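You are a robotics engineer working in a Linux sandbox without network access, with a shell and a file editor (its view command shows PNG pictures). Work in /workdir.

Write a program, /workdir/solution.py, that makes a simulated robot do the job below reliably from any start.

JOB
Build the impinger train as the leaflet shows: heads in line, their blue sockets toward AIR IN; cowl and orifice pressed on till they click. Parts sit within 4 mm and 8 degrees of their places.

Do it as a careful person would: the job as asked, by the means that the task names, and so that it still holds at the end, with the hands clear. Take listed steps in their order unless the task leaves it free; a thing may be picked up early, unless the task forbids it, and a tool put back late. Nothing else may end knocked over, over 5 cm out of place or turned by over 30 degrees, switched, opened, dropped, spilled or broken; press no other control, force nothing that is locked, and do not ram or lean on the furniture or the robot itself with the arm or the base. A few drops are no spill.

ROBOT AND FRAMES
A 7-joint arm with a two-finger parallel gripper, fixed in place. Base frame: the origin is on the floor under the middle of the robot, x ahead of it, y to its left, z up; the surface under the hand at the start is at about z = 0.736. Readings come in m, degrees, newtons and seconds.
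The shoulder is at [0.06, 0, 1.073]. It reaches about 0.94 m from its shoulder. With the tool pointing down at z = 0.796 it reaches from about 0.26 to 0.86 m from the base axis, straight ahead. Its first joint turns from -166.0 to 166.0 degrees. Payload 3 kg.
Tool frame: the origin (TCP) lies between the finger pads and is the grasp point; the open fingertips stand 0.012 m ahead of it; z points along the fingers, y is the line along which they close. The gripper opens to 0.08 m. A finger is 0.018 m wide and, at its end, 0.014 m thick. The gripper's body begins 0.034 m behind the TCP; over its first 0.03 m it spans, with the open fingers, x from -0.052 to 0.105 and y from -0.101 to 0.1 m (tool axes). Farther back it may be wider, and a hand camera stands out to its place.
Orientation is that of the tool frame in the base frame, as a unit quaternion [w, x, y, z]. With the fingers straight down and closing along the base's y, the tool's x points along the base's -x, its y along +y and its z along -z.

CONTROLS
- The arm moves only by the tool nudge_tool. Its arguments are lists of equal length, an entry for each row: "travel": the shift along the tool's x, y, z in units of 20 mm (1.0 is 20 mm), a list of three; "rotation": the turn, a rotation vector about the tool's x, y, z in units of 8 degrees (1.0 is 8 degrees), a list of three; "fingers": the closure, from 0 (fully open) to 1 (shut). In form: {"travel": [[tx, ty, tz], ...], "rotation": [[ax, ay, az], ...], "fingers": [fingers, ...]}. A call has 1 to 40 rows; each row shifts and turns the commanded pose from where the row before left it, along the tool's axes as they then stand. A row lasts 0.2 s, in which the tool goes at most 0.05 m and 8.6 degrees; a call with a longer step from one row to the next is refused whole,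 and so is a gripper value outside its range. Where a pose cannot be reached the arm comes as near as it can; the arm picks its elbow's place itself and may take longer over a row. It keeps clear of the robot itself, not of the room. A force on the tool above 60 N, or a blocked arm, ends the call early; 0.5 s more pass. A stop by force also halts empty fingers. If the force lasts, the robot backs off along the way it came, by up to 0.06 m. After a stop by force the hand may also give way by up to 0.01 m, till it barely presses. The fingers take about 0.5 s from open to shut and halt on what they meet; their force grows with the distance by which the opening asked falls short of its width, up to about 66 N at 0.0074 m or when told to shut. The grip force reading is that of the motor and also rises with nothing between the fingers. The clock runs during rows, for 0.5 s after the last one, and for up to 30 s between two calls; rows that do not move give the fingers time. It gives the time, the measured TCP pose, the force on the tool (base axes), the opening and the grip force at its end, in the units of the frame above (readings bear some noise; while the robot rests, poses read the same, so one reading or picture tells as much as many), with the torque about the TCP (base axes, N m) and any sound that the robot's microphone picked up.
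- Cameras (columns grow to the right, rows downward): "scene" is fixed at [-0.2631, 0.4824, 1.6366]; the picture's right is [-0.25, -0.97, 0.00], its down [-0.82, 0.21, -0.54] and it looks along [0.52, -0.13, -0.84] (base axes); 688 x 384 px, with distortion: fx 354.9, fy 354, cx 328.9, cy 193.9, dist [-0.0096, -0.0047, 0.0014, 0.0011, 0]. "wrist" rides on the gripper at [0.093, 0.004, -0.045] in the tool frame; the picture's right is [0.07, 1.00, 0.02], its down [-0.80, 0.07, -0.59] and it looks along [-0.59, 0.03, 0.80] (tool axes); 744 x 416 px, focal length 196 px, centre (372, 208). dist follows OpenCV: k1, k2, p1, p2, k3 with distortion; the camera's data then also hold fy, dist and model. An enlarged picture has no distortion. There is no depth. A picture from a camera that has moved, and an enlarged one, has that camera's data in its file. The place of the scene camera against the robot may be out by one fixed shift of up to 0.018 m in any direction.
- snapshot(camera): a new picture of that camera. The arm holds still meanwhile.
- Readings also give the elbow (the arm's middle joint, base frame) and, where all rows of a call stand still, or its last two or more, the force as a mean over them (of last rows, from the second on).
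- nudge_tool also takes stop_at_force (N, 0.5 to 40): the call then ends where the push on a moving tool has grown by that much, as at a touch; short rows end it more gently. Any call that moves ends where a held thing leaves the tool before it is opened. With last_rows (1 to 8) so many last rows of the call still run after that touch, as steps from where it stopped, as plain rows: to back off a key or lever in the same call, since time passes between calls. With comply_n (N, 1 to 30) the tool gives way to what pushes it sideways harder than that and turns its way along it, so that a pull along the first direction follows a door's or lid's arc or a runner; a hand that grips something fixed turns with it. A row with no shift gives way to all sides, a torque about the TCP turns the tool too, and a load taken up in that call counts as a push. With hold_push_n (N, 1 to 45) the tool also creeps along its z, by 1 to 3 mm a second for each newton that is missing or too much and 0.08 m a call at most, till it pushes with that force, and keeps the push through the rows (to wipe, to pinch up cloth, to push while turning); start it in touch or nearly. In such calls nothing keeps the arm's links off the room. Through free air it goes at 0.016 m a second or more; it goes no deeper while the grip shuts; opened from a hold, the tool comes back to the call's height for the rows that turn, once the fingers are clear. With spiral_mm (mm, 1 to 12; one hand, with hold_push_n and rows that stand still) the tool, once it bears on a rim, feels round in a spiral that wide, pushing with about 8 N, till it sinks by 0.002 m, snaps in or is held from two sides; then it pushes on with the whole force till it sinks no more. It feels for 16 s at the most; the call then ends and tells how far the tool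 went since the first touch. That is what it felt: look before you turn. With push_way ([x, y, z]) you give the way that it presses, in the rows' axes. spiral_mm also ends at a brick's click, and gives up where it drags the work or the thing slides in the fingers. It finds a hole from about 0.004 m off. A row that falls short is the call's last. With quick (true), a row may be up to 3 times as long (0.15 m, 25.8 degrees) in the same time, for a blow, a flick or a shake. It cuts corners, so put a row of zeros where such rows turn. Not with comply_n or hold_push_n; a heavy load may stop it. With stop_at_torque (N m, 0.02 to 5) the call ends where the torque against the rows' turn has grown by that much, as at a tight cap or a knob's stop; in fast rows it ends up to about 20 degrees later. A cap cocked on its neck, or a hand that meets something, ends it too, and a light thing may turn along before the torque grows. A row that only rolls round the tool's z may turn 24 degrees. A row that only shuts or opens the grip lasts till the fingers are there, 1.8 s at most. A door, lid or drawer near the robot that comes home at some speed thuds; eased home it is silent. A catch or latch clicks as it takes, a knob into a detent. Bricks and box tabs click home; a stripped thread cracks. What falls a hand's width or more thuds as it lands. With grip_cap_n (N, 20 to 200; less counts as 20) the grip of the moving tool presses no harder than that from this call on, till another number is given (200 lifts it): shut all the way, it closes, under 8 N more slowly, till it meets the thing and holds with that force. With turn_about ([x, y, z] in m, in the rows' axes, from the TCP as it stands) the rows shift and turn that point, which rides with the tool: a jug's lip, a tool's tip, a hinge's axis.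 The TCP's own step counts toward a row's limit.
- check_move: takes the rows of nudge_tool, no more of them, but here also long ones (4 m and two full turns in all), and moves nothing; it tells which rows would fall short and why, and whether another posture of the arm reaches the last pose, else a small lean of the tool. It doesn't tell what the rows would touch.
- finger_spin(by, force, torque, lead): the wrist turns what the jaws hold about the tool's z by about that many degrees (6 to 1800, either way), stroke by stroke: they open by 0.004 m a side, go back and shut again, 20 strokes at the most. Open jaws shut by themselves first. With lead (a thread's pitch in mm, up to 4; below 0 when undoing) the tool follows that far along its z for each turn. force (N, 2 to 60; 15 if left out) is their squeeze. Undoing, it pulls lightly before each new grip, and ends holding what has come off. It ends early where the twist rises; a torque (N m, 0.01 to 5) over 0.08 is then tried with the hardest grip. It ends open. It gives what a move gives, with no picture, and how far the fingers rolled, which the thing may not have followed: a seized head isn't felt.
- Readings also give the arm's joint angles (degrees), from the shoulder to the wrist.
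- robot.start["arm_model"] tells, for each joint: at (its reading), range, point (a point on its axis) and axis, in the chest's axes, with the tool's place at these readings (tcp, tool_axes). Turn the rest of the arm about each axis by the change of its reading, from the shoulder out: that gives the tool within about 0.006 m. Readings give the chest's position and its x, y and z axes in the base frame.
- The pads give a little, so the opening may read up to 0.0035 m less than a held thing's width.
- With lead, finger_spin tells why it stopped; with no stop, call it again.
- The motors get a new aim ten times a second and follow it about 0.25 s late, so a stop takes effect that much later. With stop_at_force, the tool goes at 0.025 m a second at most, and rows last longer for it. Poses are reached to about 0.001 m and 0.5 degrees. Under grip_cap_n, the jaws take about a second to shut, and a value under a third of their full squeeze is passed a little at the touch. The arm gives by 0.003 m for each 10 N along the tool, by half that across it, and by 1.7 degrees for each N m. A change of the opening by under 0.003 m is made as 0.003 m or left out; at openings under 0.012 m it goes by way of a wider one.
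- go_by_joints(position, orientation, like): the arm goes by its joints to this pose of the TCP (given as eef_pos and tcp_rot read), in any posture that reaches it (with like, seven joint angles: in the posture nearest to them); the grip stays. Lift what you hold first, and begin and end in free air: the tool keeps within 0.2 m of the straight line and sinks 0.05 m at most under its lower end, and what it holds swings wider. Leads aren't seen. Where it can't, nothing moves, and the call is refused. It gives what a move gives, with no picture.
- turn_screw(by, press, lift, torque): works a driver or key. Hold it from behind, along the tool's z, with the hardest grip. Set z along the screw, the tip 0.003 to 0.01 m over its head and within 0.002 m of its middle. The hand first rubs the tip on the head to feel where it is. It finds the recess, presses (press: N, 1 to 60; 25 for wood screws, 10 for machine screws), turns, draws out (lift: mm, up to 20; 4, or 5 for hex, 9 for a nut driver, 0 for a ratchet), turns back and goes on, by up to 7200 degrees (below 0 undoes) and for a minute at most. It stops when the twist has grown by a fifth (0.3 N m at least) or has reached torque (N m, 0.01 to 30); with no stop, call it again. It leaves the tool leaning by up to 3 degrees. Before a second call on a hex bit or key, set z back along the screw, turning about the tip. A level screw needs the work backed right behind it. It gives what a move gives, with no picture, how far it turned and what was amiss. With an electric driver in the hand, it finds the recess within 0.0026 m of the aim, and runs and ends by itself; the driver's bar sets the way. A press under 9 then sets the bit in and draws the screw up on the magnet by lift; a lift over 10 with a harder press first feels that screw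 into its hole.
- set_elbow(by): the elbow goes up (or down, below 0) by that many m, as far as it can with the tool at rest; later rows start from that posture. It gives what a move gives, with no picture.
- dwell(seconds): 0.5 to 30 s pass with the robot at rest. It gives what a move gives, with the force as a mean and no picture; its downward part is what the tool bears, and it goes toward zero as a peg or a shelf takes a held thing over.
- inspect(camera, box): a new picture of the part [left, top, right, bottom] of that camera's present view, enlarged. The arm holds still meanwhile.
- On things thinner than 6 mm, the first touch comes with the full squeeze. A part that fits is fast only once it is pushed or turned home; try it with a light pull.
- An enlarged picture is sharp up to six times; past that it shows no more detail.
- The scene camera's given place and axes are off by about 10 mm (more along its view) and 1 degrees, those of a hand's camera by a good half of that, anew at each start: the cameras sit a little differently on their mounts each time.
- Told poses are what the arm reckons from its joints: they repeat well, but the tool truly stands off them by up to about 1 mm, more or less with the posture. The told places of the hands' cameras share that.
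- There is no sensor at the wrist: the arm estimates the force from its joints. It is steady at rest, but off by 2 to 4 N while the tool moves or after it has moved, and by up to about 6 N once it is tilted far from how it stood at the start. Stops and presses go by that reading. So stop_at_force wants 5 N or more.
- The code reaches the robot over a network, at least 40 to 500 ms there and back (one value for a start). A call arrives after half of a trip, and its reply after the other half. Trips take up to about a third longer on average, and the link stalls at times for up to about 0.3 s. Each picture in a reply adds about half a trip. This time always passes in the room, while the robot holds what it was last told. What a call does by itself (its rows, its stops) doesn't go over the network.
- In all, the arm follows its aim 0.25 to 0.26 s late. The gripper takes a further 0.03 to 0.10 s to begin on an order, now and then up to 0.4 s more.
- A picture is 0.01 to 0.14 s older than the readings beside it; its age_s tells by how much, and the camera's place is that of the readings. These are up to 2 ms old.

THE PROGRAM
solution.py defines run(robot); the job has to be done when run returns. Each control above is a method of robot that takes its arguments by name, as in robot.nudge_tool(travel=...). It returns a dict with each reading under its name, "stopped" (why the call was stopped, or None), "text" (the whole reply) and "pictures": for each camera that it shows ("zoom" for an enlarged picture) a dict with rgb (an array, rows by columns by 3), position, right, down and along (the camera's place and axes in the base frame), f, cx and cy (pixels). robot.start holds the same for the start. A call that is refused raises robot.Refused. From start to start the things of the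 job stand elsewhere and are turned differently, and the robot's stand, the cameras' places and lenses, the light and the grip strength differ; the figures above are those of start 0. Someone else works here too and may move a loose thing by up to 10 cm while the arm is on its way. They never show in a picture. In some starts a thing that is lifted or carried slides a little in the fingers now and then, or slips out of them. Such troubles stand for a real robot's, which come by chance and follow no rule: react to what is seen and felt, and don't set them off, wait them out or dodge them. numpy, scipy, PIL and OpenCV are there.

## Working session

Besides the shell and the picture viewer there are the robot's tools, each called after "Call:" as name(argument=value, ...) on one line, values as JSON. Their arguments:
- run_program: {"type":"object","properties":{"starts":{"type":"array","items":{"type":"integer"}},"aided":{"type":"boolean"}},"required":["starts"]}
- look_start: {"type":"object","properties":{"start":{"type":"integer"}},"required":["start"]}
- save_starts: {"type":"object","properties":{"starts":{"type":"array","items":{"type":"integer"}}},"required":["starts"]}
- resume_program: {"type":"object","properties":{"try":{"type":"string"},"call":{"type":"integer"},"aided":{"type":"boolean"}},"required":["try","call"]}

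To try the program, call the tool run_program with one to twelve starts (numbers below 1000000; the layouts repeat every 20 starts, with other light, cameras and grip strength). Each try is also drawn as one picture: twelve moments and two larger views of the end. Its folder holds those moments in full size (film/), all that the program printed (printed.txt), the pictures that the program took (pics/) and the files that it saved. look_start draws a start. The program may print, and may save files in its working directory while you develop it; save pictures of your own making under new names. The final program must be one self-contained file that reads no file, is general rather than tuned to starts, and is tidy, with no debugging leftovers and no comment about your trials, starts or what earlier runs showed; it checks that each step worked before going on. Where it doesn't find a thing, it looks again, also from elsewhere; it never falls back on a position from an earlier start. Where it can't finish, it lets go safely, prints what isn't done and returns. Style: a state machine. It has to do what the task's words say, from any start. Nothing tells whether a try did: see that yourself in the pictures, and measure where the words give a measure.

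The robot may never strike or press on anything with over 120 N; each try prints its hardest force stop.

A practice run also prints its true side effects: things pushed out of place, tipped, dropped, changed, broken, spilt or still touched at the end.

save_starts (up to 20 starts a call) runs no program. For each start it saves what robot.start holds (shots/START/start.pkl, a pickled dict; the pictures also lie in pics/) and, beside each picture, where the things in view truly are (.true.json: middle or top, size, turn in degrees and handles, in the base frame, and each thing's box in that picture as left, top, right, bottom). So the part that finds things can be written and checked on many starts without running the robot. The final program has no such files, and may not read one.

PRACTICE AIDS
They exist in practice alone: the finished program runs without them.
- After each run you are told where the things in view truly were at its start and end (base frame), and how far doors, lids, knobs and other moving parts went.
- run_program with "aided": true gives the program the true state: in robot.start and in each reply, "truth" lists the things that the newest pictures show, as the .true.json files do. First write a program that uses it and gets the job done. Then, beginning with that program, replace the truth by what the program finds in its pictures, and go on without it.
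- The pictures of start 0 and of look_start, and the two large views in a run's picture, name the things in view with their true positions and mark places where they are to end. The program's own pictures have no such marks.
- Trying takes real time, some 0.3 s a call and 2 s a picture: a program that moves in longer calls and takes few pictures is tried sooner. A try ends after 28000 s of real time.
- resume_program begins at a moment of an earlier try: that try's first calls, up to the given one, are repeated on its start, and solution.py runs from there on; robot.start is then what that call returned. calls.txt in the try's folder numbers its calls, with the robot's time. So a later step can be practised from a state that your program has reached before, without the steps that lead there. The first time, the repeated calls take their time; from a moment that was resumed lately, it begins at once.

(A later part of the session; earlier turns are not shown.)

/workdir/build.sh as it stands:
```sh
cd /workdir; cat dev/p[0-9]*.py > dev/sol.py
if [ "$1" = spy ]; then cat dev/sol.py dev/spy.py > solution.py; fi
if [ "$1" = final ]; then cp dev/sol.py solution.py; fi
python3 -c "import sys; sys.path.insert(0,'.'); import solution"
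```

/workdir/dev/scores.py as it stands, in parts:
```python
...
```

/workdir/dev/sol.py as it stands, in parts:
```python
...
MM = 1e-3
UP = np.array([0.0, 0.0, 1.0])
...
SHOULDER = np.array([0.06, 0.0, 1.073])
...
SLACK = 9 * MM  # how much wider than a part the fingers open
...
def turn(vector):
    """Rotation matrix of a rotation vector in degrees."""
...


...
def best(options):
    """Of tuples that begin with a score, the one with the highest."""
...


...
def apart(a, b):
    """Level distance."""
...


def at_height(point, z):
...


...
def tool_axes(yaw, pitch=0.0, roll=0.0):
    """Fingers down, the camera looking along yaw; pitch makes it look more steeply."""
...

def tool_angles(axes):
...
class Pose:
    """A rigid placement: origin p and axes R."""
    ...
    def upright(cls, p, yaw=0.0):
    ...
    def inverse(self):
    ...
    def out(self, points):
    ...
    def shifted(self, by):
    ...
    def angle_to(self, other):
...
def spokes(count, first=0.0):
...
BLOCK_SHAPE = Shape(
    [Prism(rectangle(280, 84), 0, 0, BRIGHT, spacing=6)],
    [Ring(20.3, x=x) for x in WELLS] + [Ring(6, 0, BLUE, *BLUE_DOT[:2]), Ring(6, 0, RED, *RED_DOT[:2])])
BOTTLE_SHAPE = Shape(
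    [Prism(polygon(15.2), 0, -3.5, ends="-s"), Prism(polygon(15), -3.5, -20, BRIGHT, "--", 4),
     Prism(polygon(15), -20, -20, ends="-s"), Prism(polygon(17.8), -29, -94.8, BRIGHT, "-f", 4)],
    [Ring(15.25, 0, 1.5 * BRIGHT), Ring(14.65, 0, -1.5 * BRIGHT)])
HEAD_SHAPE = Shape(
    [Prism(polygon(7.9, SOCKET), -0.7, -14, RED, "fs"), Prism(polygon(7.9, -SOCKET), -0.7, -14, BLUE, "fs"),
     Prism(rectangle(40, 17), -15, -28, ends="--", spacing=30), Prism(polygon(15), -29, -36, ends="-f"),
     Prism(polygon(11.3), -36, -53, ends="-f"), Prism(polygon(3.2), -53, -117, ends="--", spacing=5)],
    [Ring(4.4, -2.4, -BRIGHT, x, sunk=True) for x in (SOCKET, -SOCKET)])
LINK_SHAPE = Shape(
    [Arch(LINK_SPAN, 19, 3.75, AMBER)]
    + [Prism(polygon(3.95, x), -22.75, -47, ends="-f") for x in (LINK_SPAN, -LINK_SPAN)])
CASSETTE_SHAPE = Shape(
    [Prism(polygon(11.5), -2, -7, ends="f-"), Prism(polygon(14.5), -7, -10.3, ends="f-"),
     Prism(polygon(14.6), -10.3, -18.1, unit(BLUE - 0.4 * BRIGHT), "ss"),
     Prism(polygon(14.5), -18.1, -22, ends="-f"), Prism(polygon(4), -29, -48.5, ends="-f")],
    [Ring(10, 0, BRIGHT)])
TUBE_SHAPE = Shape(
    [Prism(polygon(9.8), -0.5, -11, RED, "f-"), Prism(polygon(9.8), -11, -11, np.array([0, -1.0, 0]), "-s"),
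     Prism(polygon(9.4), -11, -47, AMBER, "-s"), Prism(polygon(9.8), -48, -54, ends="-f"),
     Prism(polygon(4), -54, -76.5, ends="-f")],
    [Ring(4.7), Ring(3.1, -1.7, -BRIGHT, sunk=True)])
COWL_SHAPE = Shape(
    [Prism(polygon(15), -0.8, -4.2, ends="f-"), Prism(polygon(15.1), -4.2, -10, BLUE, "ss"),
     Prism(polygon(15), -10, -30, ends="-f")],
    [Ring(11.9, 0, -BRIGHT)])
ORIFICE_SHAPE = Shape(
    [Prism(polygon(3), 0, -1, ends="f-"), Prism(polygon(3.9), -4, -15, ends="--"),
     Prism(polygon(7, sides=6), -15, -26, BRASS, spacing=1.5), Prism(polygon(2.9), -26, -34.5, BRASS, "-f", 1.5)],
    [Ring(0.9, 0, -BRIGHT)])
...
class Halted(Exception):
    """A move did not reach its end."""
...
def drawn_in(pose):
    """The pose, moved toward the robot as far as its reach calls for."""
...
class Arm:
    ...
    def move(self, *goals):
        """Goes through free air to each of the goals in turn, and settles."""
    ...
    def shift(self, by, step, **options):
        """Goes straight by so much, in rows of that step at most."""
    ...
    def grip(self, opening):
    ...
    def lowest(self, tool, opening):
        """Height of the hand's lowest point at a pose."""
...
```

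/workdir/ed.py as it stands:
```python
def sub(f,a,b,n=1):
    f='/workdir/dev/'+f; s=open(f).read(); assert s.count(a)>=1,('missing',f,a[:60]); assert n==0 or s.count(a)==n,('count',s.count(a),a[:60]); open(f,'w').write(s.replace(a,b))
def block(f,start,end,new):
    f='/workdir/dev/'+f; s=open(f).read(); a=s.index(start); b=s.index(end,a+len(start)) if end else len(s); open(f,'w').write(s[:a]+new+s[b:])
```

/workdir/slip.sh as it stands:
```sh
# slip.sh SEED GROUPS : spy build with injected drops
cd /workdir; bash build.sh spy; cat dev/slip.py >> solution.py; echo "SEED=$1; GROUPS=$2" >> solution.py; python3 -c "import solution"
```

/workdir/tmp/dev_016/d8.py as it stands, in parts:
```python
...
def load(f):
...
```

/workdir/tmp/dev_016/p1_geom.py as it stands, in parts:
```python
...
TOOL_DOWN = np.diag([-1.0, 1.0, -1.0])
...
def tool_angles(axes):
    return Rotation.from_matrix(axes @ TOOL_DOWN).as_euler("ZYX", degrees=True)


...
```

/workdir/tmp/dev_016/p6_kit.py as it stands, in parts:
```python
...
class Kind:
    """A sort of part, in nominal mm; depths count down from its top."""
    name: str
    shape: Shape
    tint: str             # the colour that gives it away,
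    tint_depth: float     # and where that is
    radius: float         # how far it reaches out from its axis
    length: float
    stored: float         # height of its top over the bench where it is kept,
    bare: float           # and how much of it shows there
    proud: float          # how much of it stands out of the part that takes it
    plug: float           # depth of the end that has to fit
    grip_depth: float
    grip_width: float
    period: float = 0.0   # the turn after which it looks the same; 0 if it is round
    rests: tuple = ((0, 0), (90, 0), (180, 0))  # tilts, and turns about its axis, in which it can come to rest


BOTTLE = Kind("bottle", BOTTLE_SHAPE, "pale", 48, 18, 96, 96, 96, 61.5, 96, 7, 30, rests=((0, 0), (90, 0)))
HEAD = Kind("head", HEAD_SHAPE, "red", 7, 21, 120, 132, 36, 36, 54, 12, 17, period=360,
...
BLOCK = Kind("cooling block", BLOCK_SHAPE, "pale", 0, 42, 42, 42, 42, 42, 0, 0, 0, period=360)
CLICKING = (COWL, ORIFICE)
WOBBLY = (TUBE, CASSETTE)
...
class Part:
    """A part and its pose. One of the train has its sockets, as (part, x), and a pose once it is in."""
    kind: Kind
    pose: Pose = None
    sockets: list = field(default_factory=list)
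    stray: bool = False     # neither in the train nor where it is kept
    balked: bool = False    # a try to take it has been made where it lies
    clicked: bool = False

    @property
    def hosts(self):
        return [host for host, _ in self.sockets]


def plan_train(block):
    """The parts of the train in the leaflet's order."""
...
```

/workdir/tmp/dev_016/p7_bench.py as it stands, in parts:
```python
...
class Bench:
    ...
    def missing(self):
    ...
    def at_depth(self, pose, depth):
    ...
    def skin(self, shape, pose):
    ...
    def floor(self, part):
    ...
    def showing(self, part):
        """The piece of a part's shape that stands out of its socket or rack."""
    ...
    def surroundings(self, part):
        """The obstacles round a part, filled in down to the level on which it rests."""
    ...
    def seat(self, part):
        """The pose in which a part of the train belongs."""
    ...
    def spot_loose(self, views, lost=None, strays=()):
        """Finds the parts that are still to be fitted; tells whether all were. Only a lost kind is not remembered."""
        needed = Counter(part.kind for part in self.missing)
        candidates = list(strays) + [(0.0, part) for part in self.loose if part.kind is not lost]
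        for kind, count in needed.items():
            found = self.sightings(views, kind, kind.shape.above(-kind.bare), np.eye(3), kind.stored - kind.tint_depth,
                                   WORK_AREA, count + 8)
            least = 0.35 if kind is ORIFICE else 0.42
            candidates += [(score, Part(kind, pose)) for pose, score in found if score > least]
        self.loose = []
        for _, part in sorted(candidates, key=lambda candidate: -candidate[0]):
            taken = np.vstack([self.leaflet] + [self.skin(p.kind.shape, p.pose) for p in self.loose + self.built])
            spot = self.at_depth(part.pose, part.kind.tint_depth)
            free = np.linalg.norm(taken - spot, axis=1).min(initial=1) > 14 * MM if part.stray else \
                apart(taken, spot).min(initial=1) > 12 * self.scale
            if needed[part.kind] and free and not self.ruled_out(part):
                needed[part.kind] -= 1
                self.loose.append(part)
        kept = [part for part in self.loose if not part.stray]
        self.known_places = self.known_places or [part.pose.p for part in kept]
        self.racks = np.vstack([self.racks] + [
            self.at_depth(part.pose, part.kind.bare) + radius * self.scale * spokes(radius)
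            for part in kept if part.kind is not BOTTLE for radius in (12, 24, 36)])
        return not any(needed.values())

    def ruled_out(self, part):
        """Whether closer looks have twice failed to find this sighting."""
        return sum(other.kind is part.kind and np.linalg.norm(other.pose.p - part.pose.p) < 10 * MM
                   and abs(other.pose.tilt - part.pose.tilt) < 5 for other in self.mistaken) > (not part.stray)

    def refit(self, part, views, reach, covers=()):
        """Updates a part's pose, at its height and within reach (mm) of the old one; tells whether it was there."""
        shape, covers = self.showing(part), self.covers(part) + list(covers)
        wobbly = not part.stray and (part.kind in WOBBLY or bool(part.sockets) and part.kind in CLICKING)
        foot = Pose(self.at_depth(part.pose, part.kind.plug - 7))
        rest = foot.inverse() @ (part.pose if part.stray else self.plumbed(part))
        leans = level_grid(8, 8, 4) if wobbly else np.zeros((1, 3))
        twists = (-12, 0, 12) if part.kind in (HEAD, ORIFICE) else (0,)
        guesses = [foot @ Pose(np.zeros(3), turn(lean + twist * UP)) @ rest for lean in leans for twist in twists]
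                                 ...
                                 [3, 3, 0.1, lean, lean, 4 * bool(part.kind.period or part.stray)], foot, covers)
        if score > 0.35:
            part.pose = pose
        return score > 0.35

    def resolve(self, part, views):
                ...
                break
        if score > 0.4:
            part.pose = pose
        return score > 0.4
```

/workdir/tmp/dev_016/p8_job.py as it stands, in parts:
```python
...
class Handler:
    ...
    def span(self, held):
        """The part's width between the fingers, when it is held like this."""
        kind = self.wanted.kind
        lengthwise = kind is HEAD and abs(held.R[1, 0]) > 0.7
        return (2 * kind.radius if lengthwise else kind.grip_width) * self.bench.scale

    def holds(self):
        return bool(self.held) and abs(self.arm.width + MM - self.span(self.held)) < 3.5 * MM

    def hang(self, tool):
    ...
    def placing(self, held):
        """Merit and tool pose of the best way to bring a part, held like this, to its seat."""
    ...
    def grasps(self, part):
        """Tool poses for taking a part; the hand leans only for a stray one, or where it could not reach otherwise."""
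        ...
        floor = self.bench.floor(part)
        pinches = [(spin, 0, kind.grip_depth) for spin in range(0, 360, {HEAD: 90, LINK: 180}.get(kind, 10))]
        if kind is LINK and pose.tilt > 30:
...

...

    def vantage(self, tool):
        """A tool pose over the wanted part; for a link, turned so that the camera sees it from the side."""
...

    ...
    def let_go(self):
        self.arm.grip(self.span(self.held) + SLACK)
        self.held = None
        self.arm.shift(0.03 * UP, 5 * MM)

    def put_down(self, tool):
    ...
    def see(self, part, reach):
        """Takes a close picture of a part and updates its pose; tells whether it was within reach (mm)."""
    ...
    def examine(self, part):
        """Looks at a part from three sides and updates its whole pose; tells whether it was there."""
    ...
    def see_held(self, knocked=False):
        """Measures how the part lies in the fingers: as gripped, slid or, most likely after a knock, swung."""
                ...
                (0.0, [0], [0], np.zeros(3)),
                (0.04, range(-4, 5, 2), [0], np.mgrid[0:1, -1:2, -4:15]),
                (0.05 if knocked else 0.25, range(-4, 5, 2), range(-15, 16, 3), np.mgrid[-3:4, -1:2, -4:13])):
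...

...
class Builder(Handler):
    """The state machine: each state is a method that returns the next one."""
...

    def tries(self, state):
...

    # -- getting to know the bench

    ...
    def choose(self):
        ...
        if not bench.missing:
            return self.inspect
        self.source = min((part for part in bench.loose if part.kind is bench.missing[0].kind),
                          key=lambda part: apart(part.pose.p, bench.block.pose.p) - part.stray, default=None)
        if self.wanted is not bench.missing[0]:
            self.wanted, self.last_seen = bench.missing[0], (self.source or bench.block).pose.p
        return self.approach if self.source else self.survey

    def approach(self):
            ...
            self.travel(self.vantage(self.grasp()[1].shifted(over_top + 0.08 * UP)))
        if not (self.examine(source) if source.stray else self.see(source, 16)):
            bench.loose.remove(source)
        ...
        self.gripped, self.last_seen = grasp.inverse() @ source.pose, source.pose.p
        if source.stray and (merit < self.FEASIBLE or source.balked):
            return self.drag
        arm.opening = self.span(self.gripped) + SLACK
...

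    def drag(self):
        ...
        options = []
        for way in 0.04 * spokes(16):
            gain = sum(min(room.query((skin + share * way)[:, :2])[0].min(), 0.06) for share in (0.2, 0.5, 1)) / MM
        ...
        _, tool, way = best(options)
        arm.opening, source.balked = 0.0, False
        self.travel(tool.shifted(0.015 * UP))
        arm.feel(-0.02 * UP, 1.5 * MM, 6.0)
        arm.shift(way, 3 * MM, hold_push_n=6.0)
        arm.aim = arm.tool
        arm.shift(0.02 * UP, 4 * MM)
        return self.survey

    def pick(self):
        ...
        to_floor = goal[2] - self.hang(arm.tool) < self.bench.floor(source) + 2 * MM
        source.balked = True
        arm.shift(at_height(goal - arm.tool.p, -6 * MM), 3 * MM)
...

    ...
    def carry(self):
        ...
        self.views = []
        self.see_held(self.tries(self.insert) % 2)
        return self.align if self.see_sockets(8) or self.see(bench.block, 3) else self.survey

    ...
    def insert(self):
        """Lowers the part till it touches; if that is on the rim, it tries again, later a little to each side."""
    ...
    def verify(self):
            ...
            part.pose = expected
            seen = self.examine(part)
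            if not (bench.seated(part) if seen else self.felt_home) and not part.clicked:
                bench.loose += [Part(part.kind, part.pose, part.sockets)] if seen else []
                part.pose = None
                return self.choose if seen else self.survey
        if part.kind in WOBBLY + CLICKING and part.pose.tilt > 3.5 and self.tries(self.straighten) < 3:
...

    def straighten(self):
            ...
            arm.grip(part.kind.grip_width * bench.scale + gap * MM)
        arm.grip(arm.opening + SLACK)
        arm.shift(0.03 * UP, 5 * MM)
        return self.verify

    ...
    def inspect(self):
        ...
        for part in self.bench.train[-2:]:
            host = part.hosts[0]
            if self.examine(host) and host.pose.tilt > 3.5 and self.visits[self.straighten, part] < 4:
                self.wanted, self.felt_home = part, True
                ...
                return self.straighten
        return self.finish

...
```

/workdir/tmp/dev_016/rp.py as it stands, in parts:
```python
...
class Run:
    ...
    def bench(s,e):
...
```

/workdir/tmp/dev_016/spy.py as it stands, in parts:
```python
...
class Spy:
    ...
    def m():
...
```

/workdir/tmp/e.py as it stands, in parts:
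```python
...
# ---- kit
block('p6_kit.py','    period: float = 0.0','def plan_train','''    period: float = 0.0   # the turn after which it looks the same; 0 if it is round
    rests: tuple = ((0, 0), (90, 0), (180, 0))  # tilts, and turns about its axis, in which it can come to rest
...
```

```bash
cd /workdir && cat > tmp/e1.py <<'E'
import sys; sys.path.insert(0,'/workdir')
from ed import *
J,B,K='p8_job.py','p7_bench.py','p6_kit.py'
# kit
sub(K,'''    grip_width: float
''','''    grip_width: float
    least: float          # the likeness from which a close look at it is believed
''')
block(K,'BOTTLE = Kind','CLICKING','''BOTTLE = Kind("bottle", BOTTLE_SHAPE, "pale", 48, 18, 96, 96, 96, 61.5, 96, 7, 30, 0.35, rests=((0, 0), (90, 0)))
HEAD = Kind("head", HEAD_SHAPE, "red", 7, 21, 120, 132, 36, 36, 54, 14, 17, 0.55, period=360,
            rests=((0, 0), (79, 0), (90, 90), (79, 180), (90, 270)))
LINK = Kind("link", LINK_SHAPE, "amber", 4, 25, 47.7, 51.7, 33.7, 33.7, 47.7, 2, 8, 0.45, period=180,
            rests=((0, 0), (90, 90)))
TUBE = Kind("drying tube", TUBE_SHAPE, "red", 5, 10, 77, 81, 63, 63, 77, 9, 20, 0.55)
CASSETTE = Kind("cassette", CASSETTE_SHAPE, "blue", 14, 15, 49, 53, 35, 35, 49, 13, 29, 0.55)
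ORIFICE = Kind("orifice", ORIFICE_SHAPE, "amber", 18, 8, 35, 44, 26, 26, 35, 0, 8, 0.42, period=60)
COWL = Kind("cowl", COWL_SHAPE, "blue", 7, 15, 30, 48, 30, 23, 30, 9, 30, 0.55)
BLOCK = Kind("cooling block", BLOCK_SHAPE, "pale", 0, 42, 42, 42, 42, 42, 0, 0, 0, 0.45, period=360)
''')
sub(K,'''    balked: bool = False    # a try to take it has been made where it lies
    clicked: bool = False
''','''    clicked: bool = False
    tried: list = field(default_factory=list)  # the grasps that have been tried on it
''')
# bench
block(B,'''            taken = np.vstack([self.leaflet]''','''                needed[part.kind] -= 1''','''            if needed[part.kind] and self.room_for(part) and not self.ruled_out(part):
''')
sub(B,'''    def ruled_out(self''','''    def room_for(self, part):
        """Whether a sighting is clear of the things that are known already."""
        others = [other for other in self.loose + self.built if other.kind is part.kind or not other.stray]
        taken = np.vstack([self.leaflet] + [other.pose.p for other in others]
                          + [self.skin(other.kind.shape, other.pose) for other in others])
        gaps = taken - self.at_depth(part.pose, part.kind.tint_depth)
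        return np.linalg.norm(gaps * [1, 1, part.stray], axis=1).min(initial=1) > (6 if part.stray else 12) * self.scale

    def ruled_out(self''')
sub(B,'''        shape, covers = self.showing(part), self.covers(part) + list(covers)
''','''        least = 0.35 if covers else part.kind.least
        shape, covers = self.showing(part), self.covers(part) + list(covers)
''')
sub(B,'''        if score > 0.35:
            part.pose = pose
        return score > 0.35''','''        if score > least:
            part.pose = pose
        return score > least''')
sub(B,'''        if score > 0.4:
            part.pose = pose
        return score > 0.4''','''        if score > part.kind.least + 0.04:
            part.pose = pose
        return part.pose is pose''')
# job
sub(J,'''        lengthwise = kind is HEAD and abs(held.R[1, 0]) > 0.7
''','''        lengthwise = kind is HEAD and abs(held.R[1, 0]) > 0.7
''')
sub(J,'''        return bool(self.held) and abs(self.arm.width + MM - self.span(self.held)) < 3.5 * MM
''','''        """Whether the part is in the fingers, if only by a narrower place to which it has slid."""
        return bool(self.held) and self.span(self.held) / 2 < self.arm.width < self.span(self.held) + 3 * MM
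''')
block(J,'''        pinches = [(spin, 0''','''    def vantage''','''        spins = range(0, 360, {HEAD: 90, LINK: 180}.get(kind, 10))
        pinches = [Pose.upright(-kind.grip_depth * scale * UP, spin) for spin in spins]
        if kind is LINK and pose.tilt > 30:
            pinches += [Pose(-23 * scale * UP, turn([0, along, 0])) @ Pose.upright(20 * scale * UP)
                        @ Pose(np.zeros(3), turn([0, 90, 0]) @ turn(spin * UP))
                        for along in range(-90, 91, 30) for spin in (90, 270)]
        leans = range(-180, 180, 5) if part.stray else range(-30, 31, 5) if apart(pose.p, SHOULDER) > 0.77 else [0]
        for pinch, lean in product(pinches, leans):
            tool = Pose(part.pose.out(pinch.p), pose.R @ pinch.R @ tool_axes(0, lean))
            _, pitch, roll = tool_angles(tool.R)
            lift = max(floor + 0.5 * MM - self.arm.lowest(tool, self.span(tool.inverse() @ pose)), 0)
            if not part.stray or (-16 < pitch < 62 and abs(roll) < 25 and lift < 12 * MM):
                failures = sum(tool.angle_to(other) < 25 for other in part.tried)
                yield tool.shifted(lift * UP), abs(pitch) / (1 + 4 * part.stray) + abs(roll) + lift / MM + 40 * failures

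    def grasp(self):
        """Merit and tool pose of the best grasp of the source: if possible, one that can go straight to the seat."""
        obstacles = self.bench.surroundings(self.source)
        options = []
        for tool, awkwardness in self.grasps(self.source):
            held = tool.inverse() @ self.source.pose
            merit = self.merit(tool, self.span(held) + SLACK, obstacles)
            options.append((merit - awkwardness - self.span(held) / MM, merit, tool, held))
        feasible = [option for option in options if option[1] > self.FEASIBLE] or [best(options)]
        shortlist = sorted(feasible, key=lambda option: -option[0])[:200 if self.source.stray else 4]
        return best((2 * ease + self.prospect(held), merit, tool) for ease, merit, tool, held in shortlist)[1:]

    def prospect(self, held):
        """Merit of seating a part that is held like this; nil if the hand would have to lean too far."""
        return self.placing(held)[0] if held.tilt > 127 and abs(held.R[1, 2]) < 0.3 else 0.0

''')
sub(J,'''        self.arm.grip(self.span(self.held) + SLACK)
        self.held = None
        self.arm.shift(0.03 * UP, 5 * MM)
''','''        """Opens, wide where the pads could catch on the orifice's barb, and backs off."""
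        self.arm.grip(self.span(self.held) + (0.036 if self.wanted.kind is ORIFICE else SLACK))
        self.held = None
        if self.arm.aim.tilt < 148:
            self.arm.shift(at_height(-0.02 * self.arm.aim.R[:, 2], 0), 4 * MM)
        self.arm.shift(0.03 * UP, 5 * MM)
''')
sub(J,'np.mgrid[0:1, -1:2, -4:15]','np.mgrid[0:1, -1:2, -4:kind.grip_depth + 12]')
sub(J,'''        arm.grip(arm.opening + SLACK)
        arm.shift(0.03 * UP, 5 * MM)
        return self.verify''','''        arm.grip(arm.opening + 0.036)
        arm.shift(0.03 * UP, 5 * MM)
        return self.verify''')
sub(J,'''        if source.stray and (merit < self.FEASIBLE or source.balked):
            return self.drag''','''        on_bench = source.stray and bench.floor(source) < bench.top + 8 * MM
        if on_bench and (merit < self.FEASIBLE or len(source.tried) > 1) and self.tries(self.drag) < 3:
            return self.drag''')
sub(J,'arm.opening, source.balked = 0.0, False','arm.opening = 0.0')
sub(J,'source.balked = True','source.tried.append(arm.tool)')
E
python3 tmp/e1.py && bash build.sh && sed -n 1,200p dev/d8.py | head -30; cat dev/t_stray.py | head -50
```

```text
import sys,glob,time; sys.path.insert(0,'dev')
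from u import *; from sol import *
NOM={'cooling block':(280,84,42),'impinger head stand':(250,80,96),'fittings holder':(244,130,18),'impinger bottle':(36,36,96)}
def true_scale(T):
    lo,hi=0,9
    for t in T:
        for n,v in zip(NOM.get(t['name'],()),t['size']): lo=max(lo,(v*1e3-.5)/n); hi=min(hi,(v*1e3+.5)/n)
    return (lo+hi)/2*MM,(hi-lo)
def top(t): return np.array([*t['centre'][:2],t['foot_top_z'][1]])
def load(f):
    D=pickle.load(open(f,'rb')); D['m']=Pose(*D['mount']); return D
def view(D,l,c=Pose([0,0,0])): return View(l["pic"],D["m"],c,l["w"])
def views(D,tag,c=Pose([0,0,0])): return [view(D,l,c) for l in D['log'] if l['tag']==tag]
def grid(ims,cols):
    h=max(i.shape[0] for i in ims); w=max(i.shape[1] for i in ims)
    ims=[np.pad(i,((0,h-i.shape[0]),(0,w-i.shape[1]),(0,0))) for i in ims]; ims+=[ims[0]*0]*(-len(ims)%cols)
    return np.vstack([np.hstack(ims[i:i+cols]) for i in range(0,len(ims),cols)]).clip(0,255).astype(np.uint8)
def draw(v,shape,pose,s,im=None,col=(0,255,0),k=1):
    im=cv2.resize(v.rgb.astype(np.uint8),None,fx=k,fy=k) if im is None else im
    t=Trace(v,shape,pose,s)
    for p in t.uv: cv2.circle(im,tuple(int(round(x*16)) for x in (p+.5)*k-.5),14,col,-1,cv2.LINE_AA,4)
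    return im
F8=sorted(glob.glob('runs/008_*/log.pkl'))
def old(r,i,w=.03):
    CAL=pickle.load(open('tmp/cal8.pkl','rb')); cp,cR,bp,bR,s=CAL['runs/008_start18/log.pkl']
    l=pickle.load(open(f'runs/00{r}_start18/log.pkl','rb'))[i]
    return View(l["pic"],Pose(l["p"],l["R"]).inverse()@Lens(l["pic"]).told,Pose(cp,cR),w),l['T'],s
import sys; sys.path.insert(0,'dev')
from rp import *
from multiprocessing import Pool
INV={v:k for k,v in NAME.items()}
def job(d):
    cv2.setNumThreads(1); R=Run(d); rng=np.random.default_rng(0); res=[]
    sv=[e for e in R.E if e['ev']=='state' and e['state']=='survey']
    ns=[n for n,e in R.pics.items() if sv[-2]['n']<n<=sv[-1]['n']]; V=[R.view(n) for n in ns]
    for e in R.E:
        if e['ev']!='close': continue
        t=e['t']; kind=KINDS[INV[t['name']]]; b=R.bench(sv[-2]); b.loose=[]; t0=time.time()
        L=sorted(b.strays(V,kind,t['centre']+rng.normal(0,.04,3),.2),key=lambda x:-x[0]); dt=time.time()-t0
        err=[np.linalg.norm(b.at_depth(p.pose,kind.length/2)-t['centre']) for _,p in L]
        print(d[-2:],e['n'],'%-8s %2.0fs tilt %3d h %2.0f |'%(kind.name[:8],dt,t['tilt'],(t['foot_top_z'][0]-b.top)*1e3),*['%.2f:%d/%d'%(s,x*1e3,p.pose.tilt+.5) for (s,p),x in list(zip(L,err))[:5]],'| first near',next((i for i,x in enumerate(err) if x<.02),None),flush=True)
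        res.append((d,e['n'],t,kind.name,[(s,(p.pose.p,p.pose.R)) for s,p in L]))
    return res
if __name__=='__main__':
    with Pool(2) as P: pickle.dump(sum(P.map(job,sorted(glob.glob('runs/012*'))),[]),open('tmp/strays.pkl','wb'))
```

```bash
cd /workdir && python3 - <<'E'
from ed import *
sub('p1_geom.py','''    return Rotation.from_matrix(axes @ TOOL_DOWN).as_euler("ZYX", degrees=True)
''','''    m = axes @ TOOL_DOWN
    return np.degrees(np.arctan2([m[1, 0], -m[2, 0], m[2, 1]], [m[0, 0], np.hypot(m[0, 0], m[1, 0]), m[2, 2]]))
''')
sub('t_plan.py',"B.held=None; B.visits","b.known_places=[p[0] for _,p in next(x for x in R.E if x.get('loose'))['loose']]; B.held=None; B.visits")
E
bash build.sh; python3 -c "
import sys; sys.path.insert(0,'dev'); from sol import *; print(tool_angles(tool_axes(120,-30,12)))"; time python3 dev/t_plan.py 9 11 12 13 14 | cut -c1-700 | head -40
```

```text
[120. -30.  12.]
[(('cassette', 'ok0'), 7), (('cassette', 'ok1'), 21), (('cassette', 'stuck0'), 8), (('cowl', 'ok0'), 22), (('cowl', 'ok1'), 13), (('cowl', 'stuck0'), 1), (('drying tube', 'ok0'), 7), (('drying tube', 'ok1'), 20), (('drying tube', 'ok2'), 1), (('drying tube', 'stuck0'), 8), (('link', 'loop'), 4), (('link', 'ok0'), 1), (('link', 'ok1'), 29), (('link', 'stuck0'), 2), (('orifice', 'loop'), 12), (('orifice', 'ok0'), 15), (('orifice', 'ok1'), 4), (('orifice', 'stuck0'), 3)] max time 4.309755086898804
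link loop 38 9 off ['1012/0 r0.42 [3 0 0]', '1011/209 r0.52 [77 50  0]', '1012/209 r0.53 [26 50  0]']
link loop 38 9 on ['1007/0 r0.50 [-39 -10   0]', '1012/209 r0.53 [36 50  0]', '1012/209 r0.53 [26 50  0]']
cassette stuck0 39 12 on ['767/0 r0.48 [97 30  0]']
cassette stuck0 39 12 on ['770/782 r0.49 [-80  40   0]']
link stuck0 41 9 on ['766/0 r0.53 [49 50  0]']
drying tube stuck0 41 11 on ['760/0 r0.50 [34 35  0]']
link stuck0 42 9 on ['768/0 r0.57 [46 40  0]']
cassette stuck0 42 12 on ['771/0 r0.50 [ 3 -5 20]']
orifice stuck0 42 14 off ['790/0 r0.63 [118  25   0]']
drying tube stuck0 43 11 on ['779/0 r0.57 [56 30  0]']
link loop 47 9 on ['1009/212 r0.53 [-106   40    0]', '1011/209 r0.53 [87 50  0]', '1011/209 r0.53 [46 50  0]']
link loop 47 9 on ['1012/0 r0.54 [  2 -10   0]', '1002/209 r0.54 [36 50  0]', '1011/209 r0.53 [46 50  0]']
drying tube stuck0 47 11 on ['786/0 r0.62 [ 69 -15   0]']
cassette stuck0 47 12 on ['762/776 r0.59 [25 45  0]']
orifice loop 21 14 on ['1012/766 r0.43 [ 8 55  0]', '1012/766 r0.50 [ 6 55  0]', '1012/766 r0.50 [ 6 55  0]']
orifice loop 21 14 on ['1011/0 r0.46 [85 25  0]', '1012/766 r0.50 [ 6 55  0]', '1012/766 r0.50 [ 6 55  0]']
drying tube stuck0 22 11 on ['769/0 r0.59 [-96  50   0]']
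drying tube stuck0 22 11 on ['761/0 r0.58 [-57   0 -20]']
cassette stuck0 22 12 on ['748/0 r0.52 [ 32  20 -11]']
cassette stuck0 22 12 on ['772/0 r0.54 [122   5   0]']
cowl stuck0 22 13 on ['770/0 r0.58 [56 14 21]']
orifice stuck0 22 14 on ['754/769 r0.59 [-60  55   0]']
orifice stuck0 22 14 on ['712/0 r0.53 [87  5  0]']
drying tube stuck0 25 11 on ['786/0 r0.66 [-50  -5  10]']
orifice loop 25 14 on ['1008/769 r0.61 [130  55   0]', '1011/769 r0.60 [45 55  0]', '1011/769 r0.60 [45 55  0]']
orifice loop 25 14 on ['1010/769 r0.57 [103  55   0]', '1011/769 r0.60 [45 55  0]', '1011/769 r0.60 [45 55  0]']
orifice loop 28 14 on ['1010/771 r0.44 [-96  55   0]', '1011/771 r0.50 [43 55  0]', '1011/771 r0.50 [43 55  0]']
orifice loop 28 14 off ['1007/767 r0.35 [-50  39  13]', '1011/772 r0.50 [43 55  0]', '1011/772 r0.50 [43 55  0]']
cassette stuck0 32 12 off ['782/0 r0.50 [70  5  0]']
orifice loop 32 14 on ['1010/771 r0.51 [-98  55   0]', '1011/771 r0.57 [62 55  0]', '1011/771 r0.57 [62 55  0]']
orifice loop 32 14 on ['1010/771 r0.59 [-104   55    0]', '1011/771 r0.57 [62 55  0]', '1011/771 r0.57 [62 55  0]']
drying tube stuck0 33 11 on ['795/0 r0.62 [33  0  0]']
cassette stuck0 33 12 on ['779/0 r0.56 [ 52 -15   0]']
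orifice loop 33 14 on ['1011/769 r0.57 [71 39 13]', '1012/768 r0.41 [37 50  0]', '1012/768 r0.41 [37 50  0]']
orifice loop 33 14 on ['1011/768 r0.56 [-22  50   0]', '1012/768 r0.41 [37 50  0]', '1012/768 r0.41 [37 50  0]']
drying tube stuck0 34 11 on ['771/0 r0.63 [36 15  0]']
orifice loop 34 14 on ['1011/0 r0.60 [ 56 -15   0]', '1011/769 r0.46 [-76  50   0]', '1012/769 r0.47 [ 1 50  0]']
orifice loop 34 14 on ['1012/0 r0.61 [  5 -15   0]', '1011/769 r0.46 [-76  50   0]', '1012/769 r0.47 [ 1 50  0]']
real	2m11.899s
user	4m9.952s
sys	0m0.140s
```

```bash
cd /workdir && for f in runs/*/log.txt; do grep -B1 "left the tool" $f | grep -v "^--" | paste - - | sed "s#^#$f #; s/the held thing.*measured one//; s/STOP stopped in//; s/runs.//; s/.log.txt//" | cut -c1-170; done; python3 - <<'E'
import pickle,glob
for f in sorted(glob.glob('/workdir/runs/012*/ev.pkl')):
    E=pickle.load(open(f,'rb')); print(f[-10:-7],{t['name'] for e in E if e['ev']=='pic' for t in e['T'] if t['centre'][2]<.5})
E
```

```text
010_start21 #67 t114 CARRY bottle 1	   #68  row 7:  | heard thud F [0.0 -1.0 0.6] w 0.0 [356.3 349.3 994.0] 
014_start35 #389 t593 CARRY orifice 13	   #390  row 4:  | heard None F [-0.1 -0.6 0.4] w 0.0 [650.6 61.0 893.6] 
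016_start29 #197 t376 CARRY bottle 3 	   #198  row 4:  | heard None F [1.0 -1.6 0.1] w 0.0 [25.9 659.6 941.7] 
017_start43 #43 t81 CARRY bottle 0 	   #44  row 4:  | heard None F [-1.5 1.3 0.1] w 0.0 [414.8 237.6 907.5] 
017_start43 #433 t797 CARRY cowl 13 	   #434  row 9:  | heard thud F [-0.7 0.8 0.6] w 0.0 [597.5 -91.8 980.7] 
017_start44 #319 t625 CARRY drying tube 11 	   #320  row 7:  | heard thud F [0.0 -0.5 0.6] w 0.0 [696.1 -142.4 994.6] 
017_start47 #370 t698 CARRY cassette 12 	   #371  row 4:  | heard None F [1.2 2.9 -1.0] w 0.0 [600.5 134.3 890.1] 
t23 set()
t26 set()
t27 set()
t28 set()
t36 set()
t37 set()
```

```bash
cd /workdir && cat > tmp/e3.py <<'E'
import sys; sys.path.insert(0,'/workdir')
from ed import *
J,B,K='p8_job.py','p7_bench.py','p6_kit.py'
sub(B,'''        others = [other for other in self.loose + self.built if other.kind is part.kind or not other.stray]
''','''        others = [other for other in self.loose + self.built
                  if other is not part and (other.kind is part.kind or not other.stray)]
''')
sub(J,'''        if not (self.examine(source) if source.stray else self.see(source, 16)):''',
'''        if not (self.examine(source) and bench.room_for(source) if source.stray else self.see(source, 16)):''')
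block(J,'''        on_bench = source''','''            return self.drag''','''        if source.stray and (merit < self.FEASIBLE or len(source.tried) > 1) and self.tries(self.drag) < 2:
''')
sub(J,'0.04 * spokes(16)','0.024 * spokes(16)')
sub(J,'''        arm.shift(way, 3 * MM, hold_push_n=6.0)
        arm.aim = arm.tool
''','''        arm.shift(way - 0.5 * MM * UP, 3 * MM)
''')
sub(J,'''            return self.inspect
        self.source =''','''            return self.inspect
        if bench.missing[0].clicked:  # it went astray and came back with the part that it is on
            self.wanted = bench.missing[0]
            self.wanted.pose = bench.seat(self.wanted)
            return self.verify
        self.source =''')
sub(J,'''            seen = self.examine(part)
''','''            seen = self.examine(part)
            if not seen and part.kind in CLICKING and not self.examine(part.hosts[0]):
                part.pose = part.hosts[0].pose = None
                return self.choose
''')
block(J,'''            host = part.hosts[0]
            if self.examine(host) and''','''        return self.finish''','''            self.wanted, self.felt_home, host = part, True, part.hosts[0]
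            if not self.examine(host):
                return self.verify
            if host.pose.tilt > 3.5 and self.tries(self.straighten) < 4:
                part.pose = host.pose @ Pose(part.kind.proud * self.bench.scale * UP)
                return self.straighten
''')
sub(J,'self.see_held(self.tries(self.insert) % 2)','self.see_held(self.knocked)',2)
sub(J,'''    # -- getting to know''','''    @property
    def knocked(self):
        """Whether the held part may well have swung: it was taken out of place, or has just met a rim."""
        return bool(self.source.stray or self.source.sockets) != bool(self.tries(self.insert) % 2)

    # -- getting to know''')
E
python3 tmp/e3.py && cat > dev/slip.py <<'E'


# ---- dev: lets go of some parts on the way, to practise the recovery
_carry=Builder.carry
def carry(s):
    if 'plan' not in G:
        G['rng']=np.random.default_rng(int(abs(s.arm.mount.p.sum())*1e7)+SEED)
        G['plan']=[int(G['rng'].choice(c)) for c in GROUPS]
    i=s.bench.train.index(s.wanted); arm,bench=s.arm,s.bench
    if i in G['plan']:
        G['plan'].remove(i); kind=s.wanted.kind
        arm.move(drawn_in(arm.aim.shifted(G['rng'].normal(0,.004,3)+G['rng'].uniform(.02,.12)*UP)))
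        arm.grip(arm.width+.012); arm.grip(0.0); say('DROP',kind.name,r1(arm.tool.p)); raise Halted('dropped')
    return _carry(s)
Builder.carry=carry
E
bash slip.sh 1 "[(4,5,6,7),(8,9,10),(11,12),(13,14)]"
```

```text
(no output)
```

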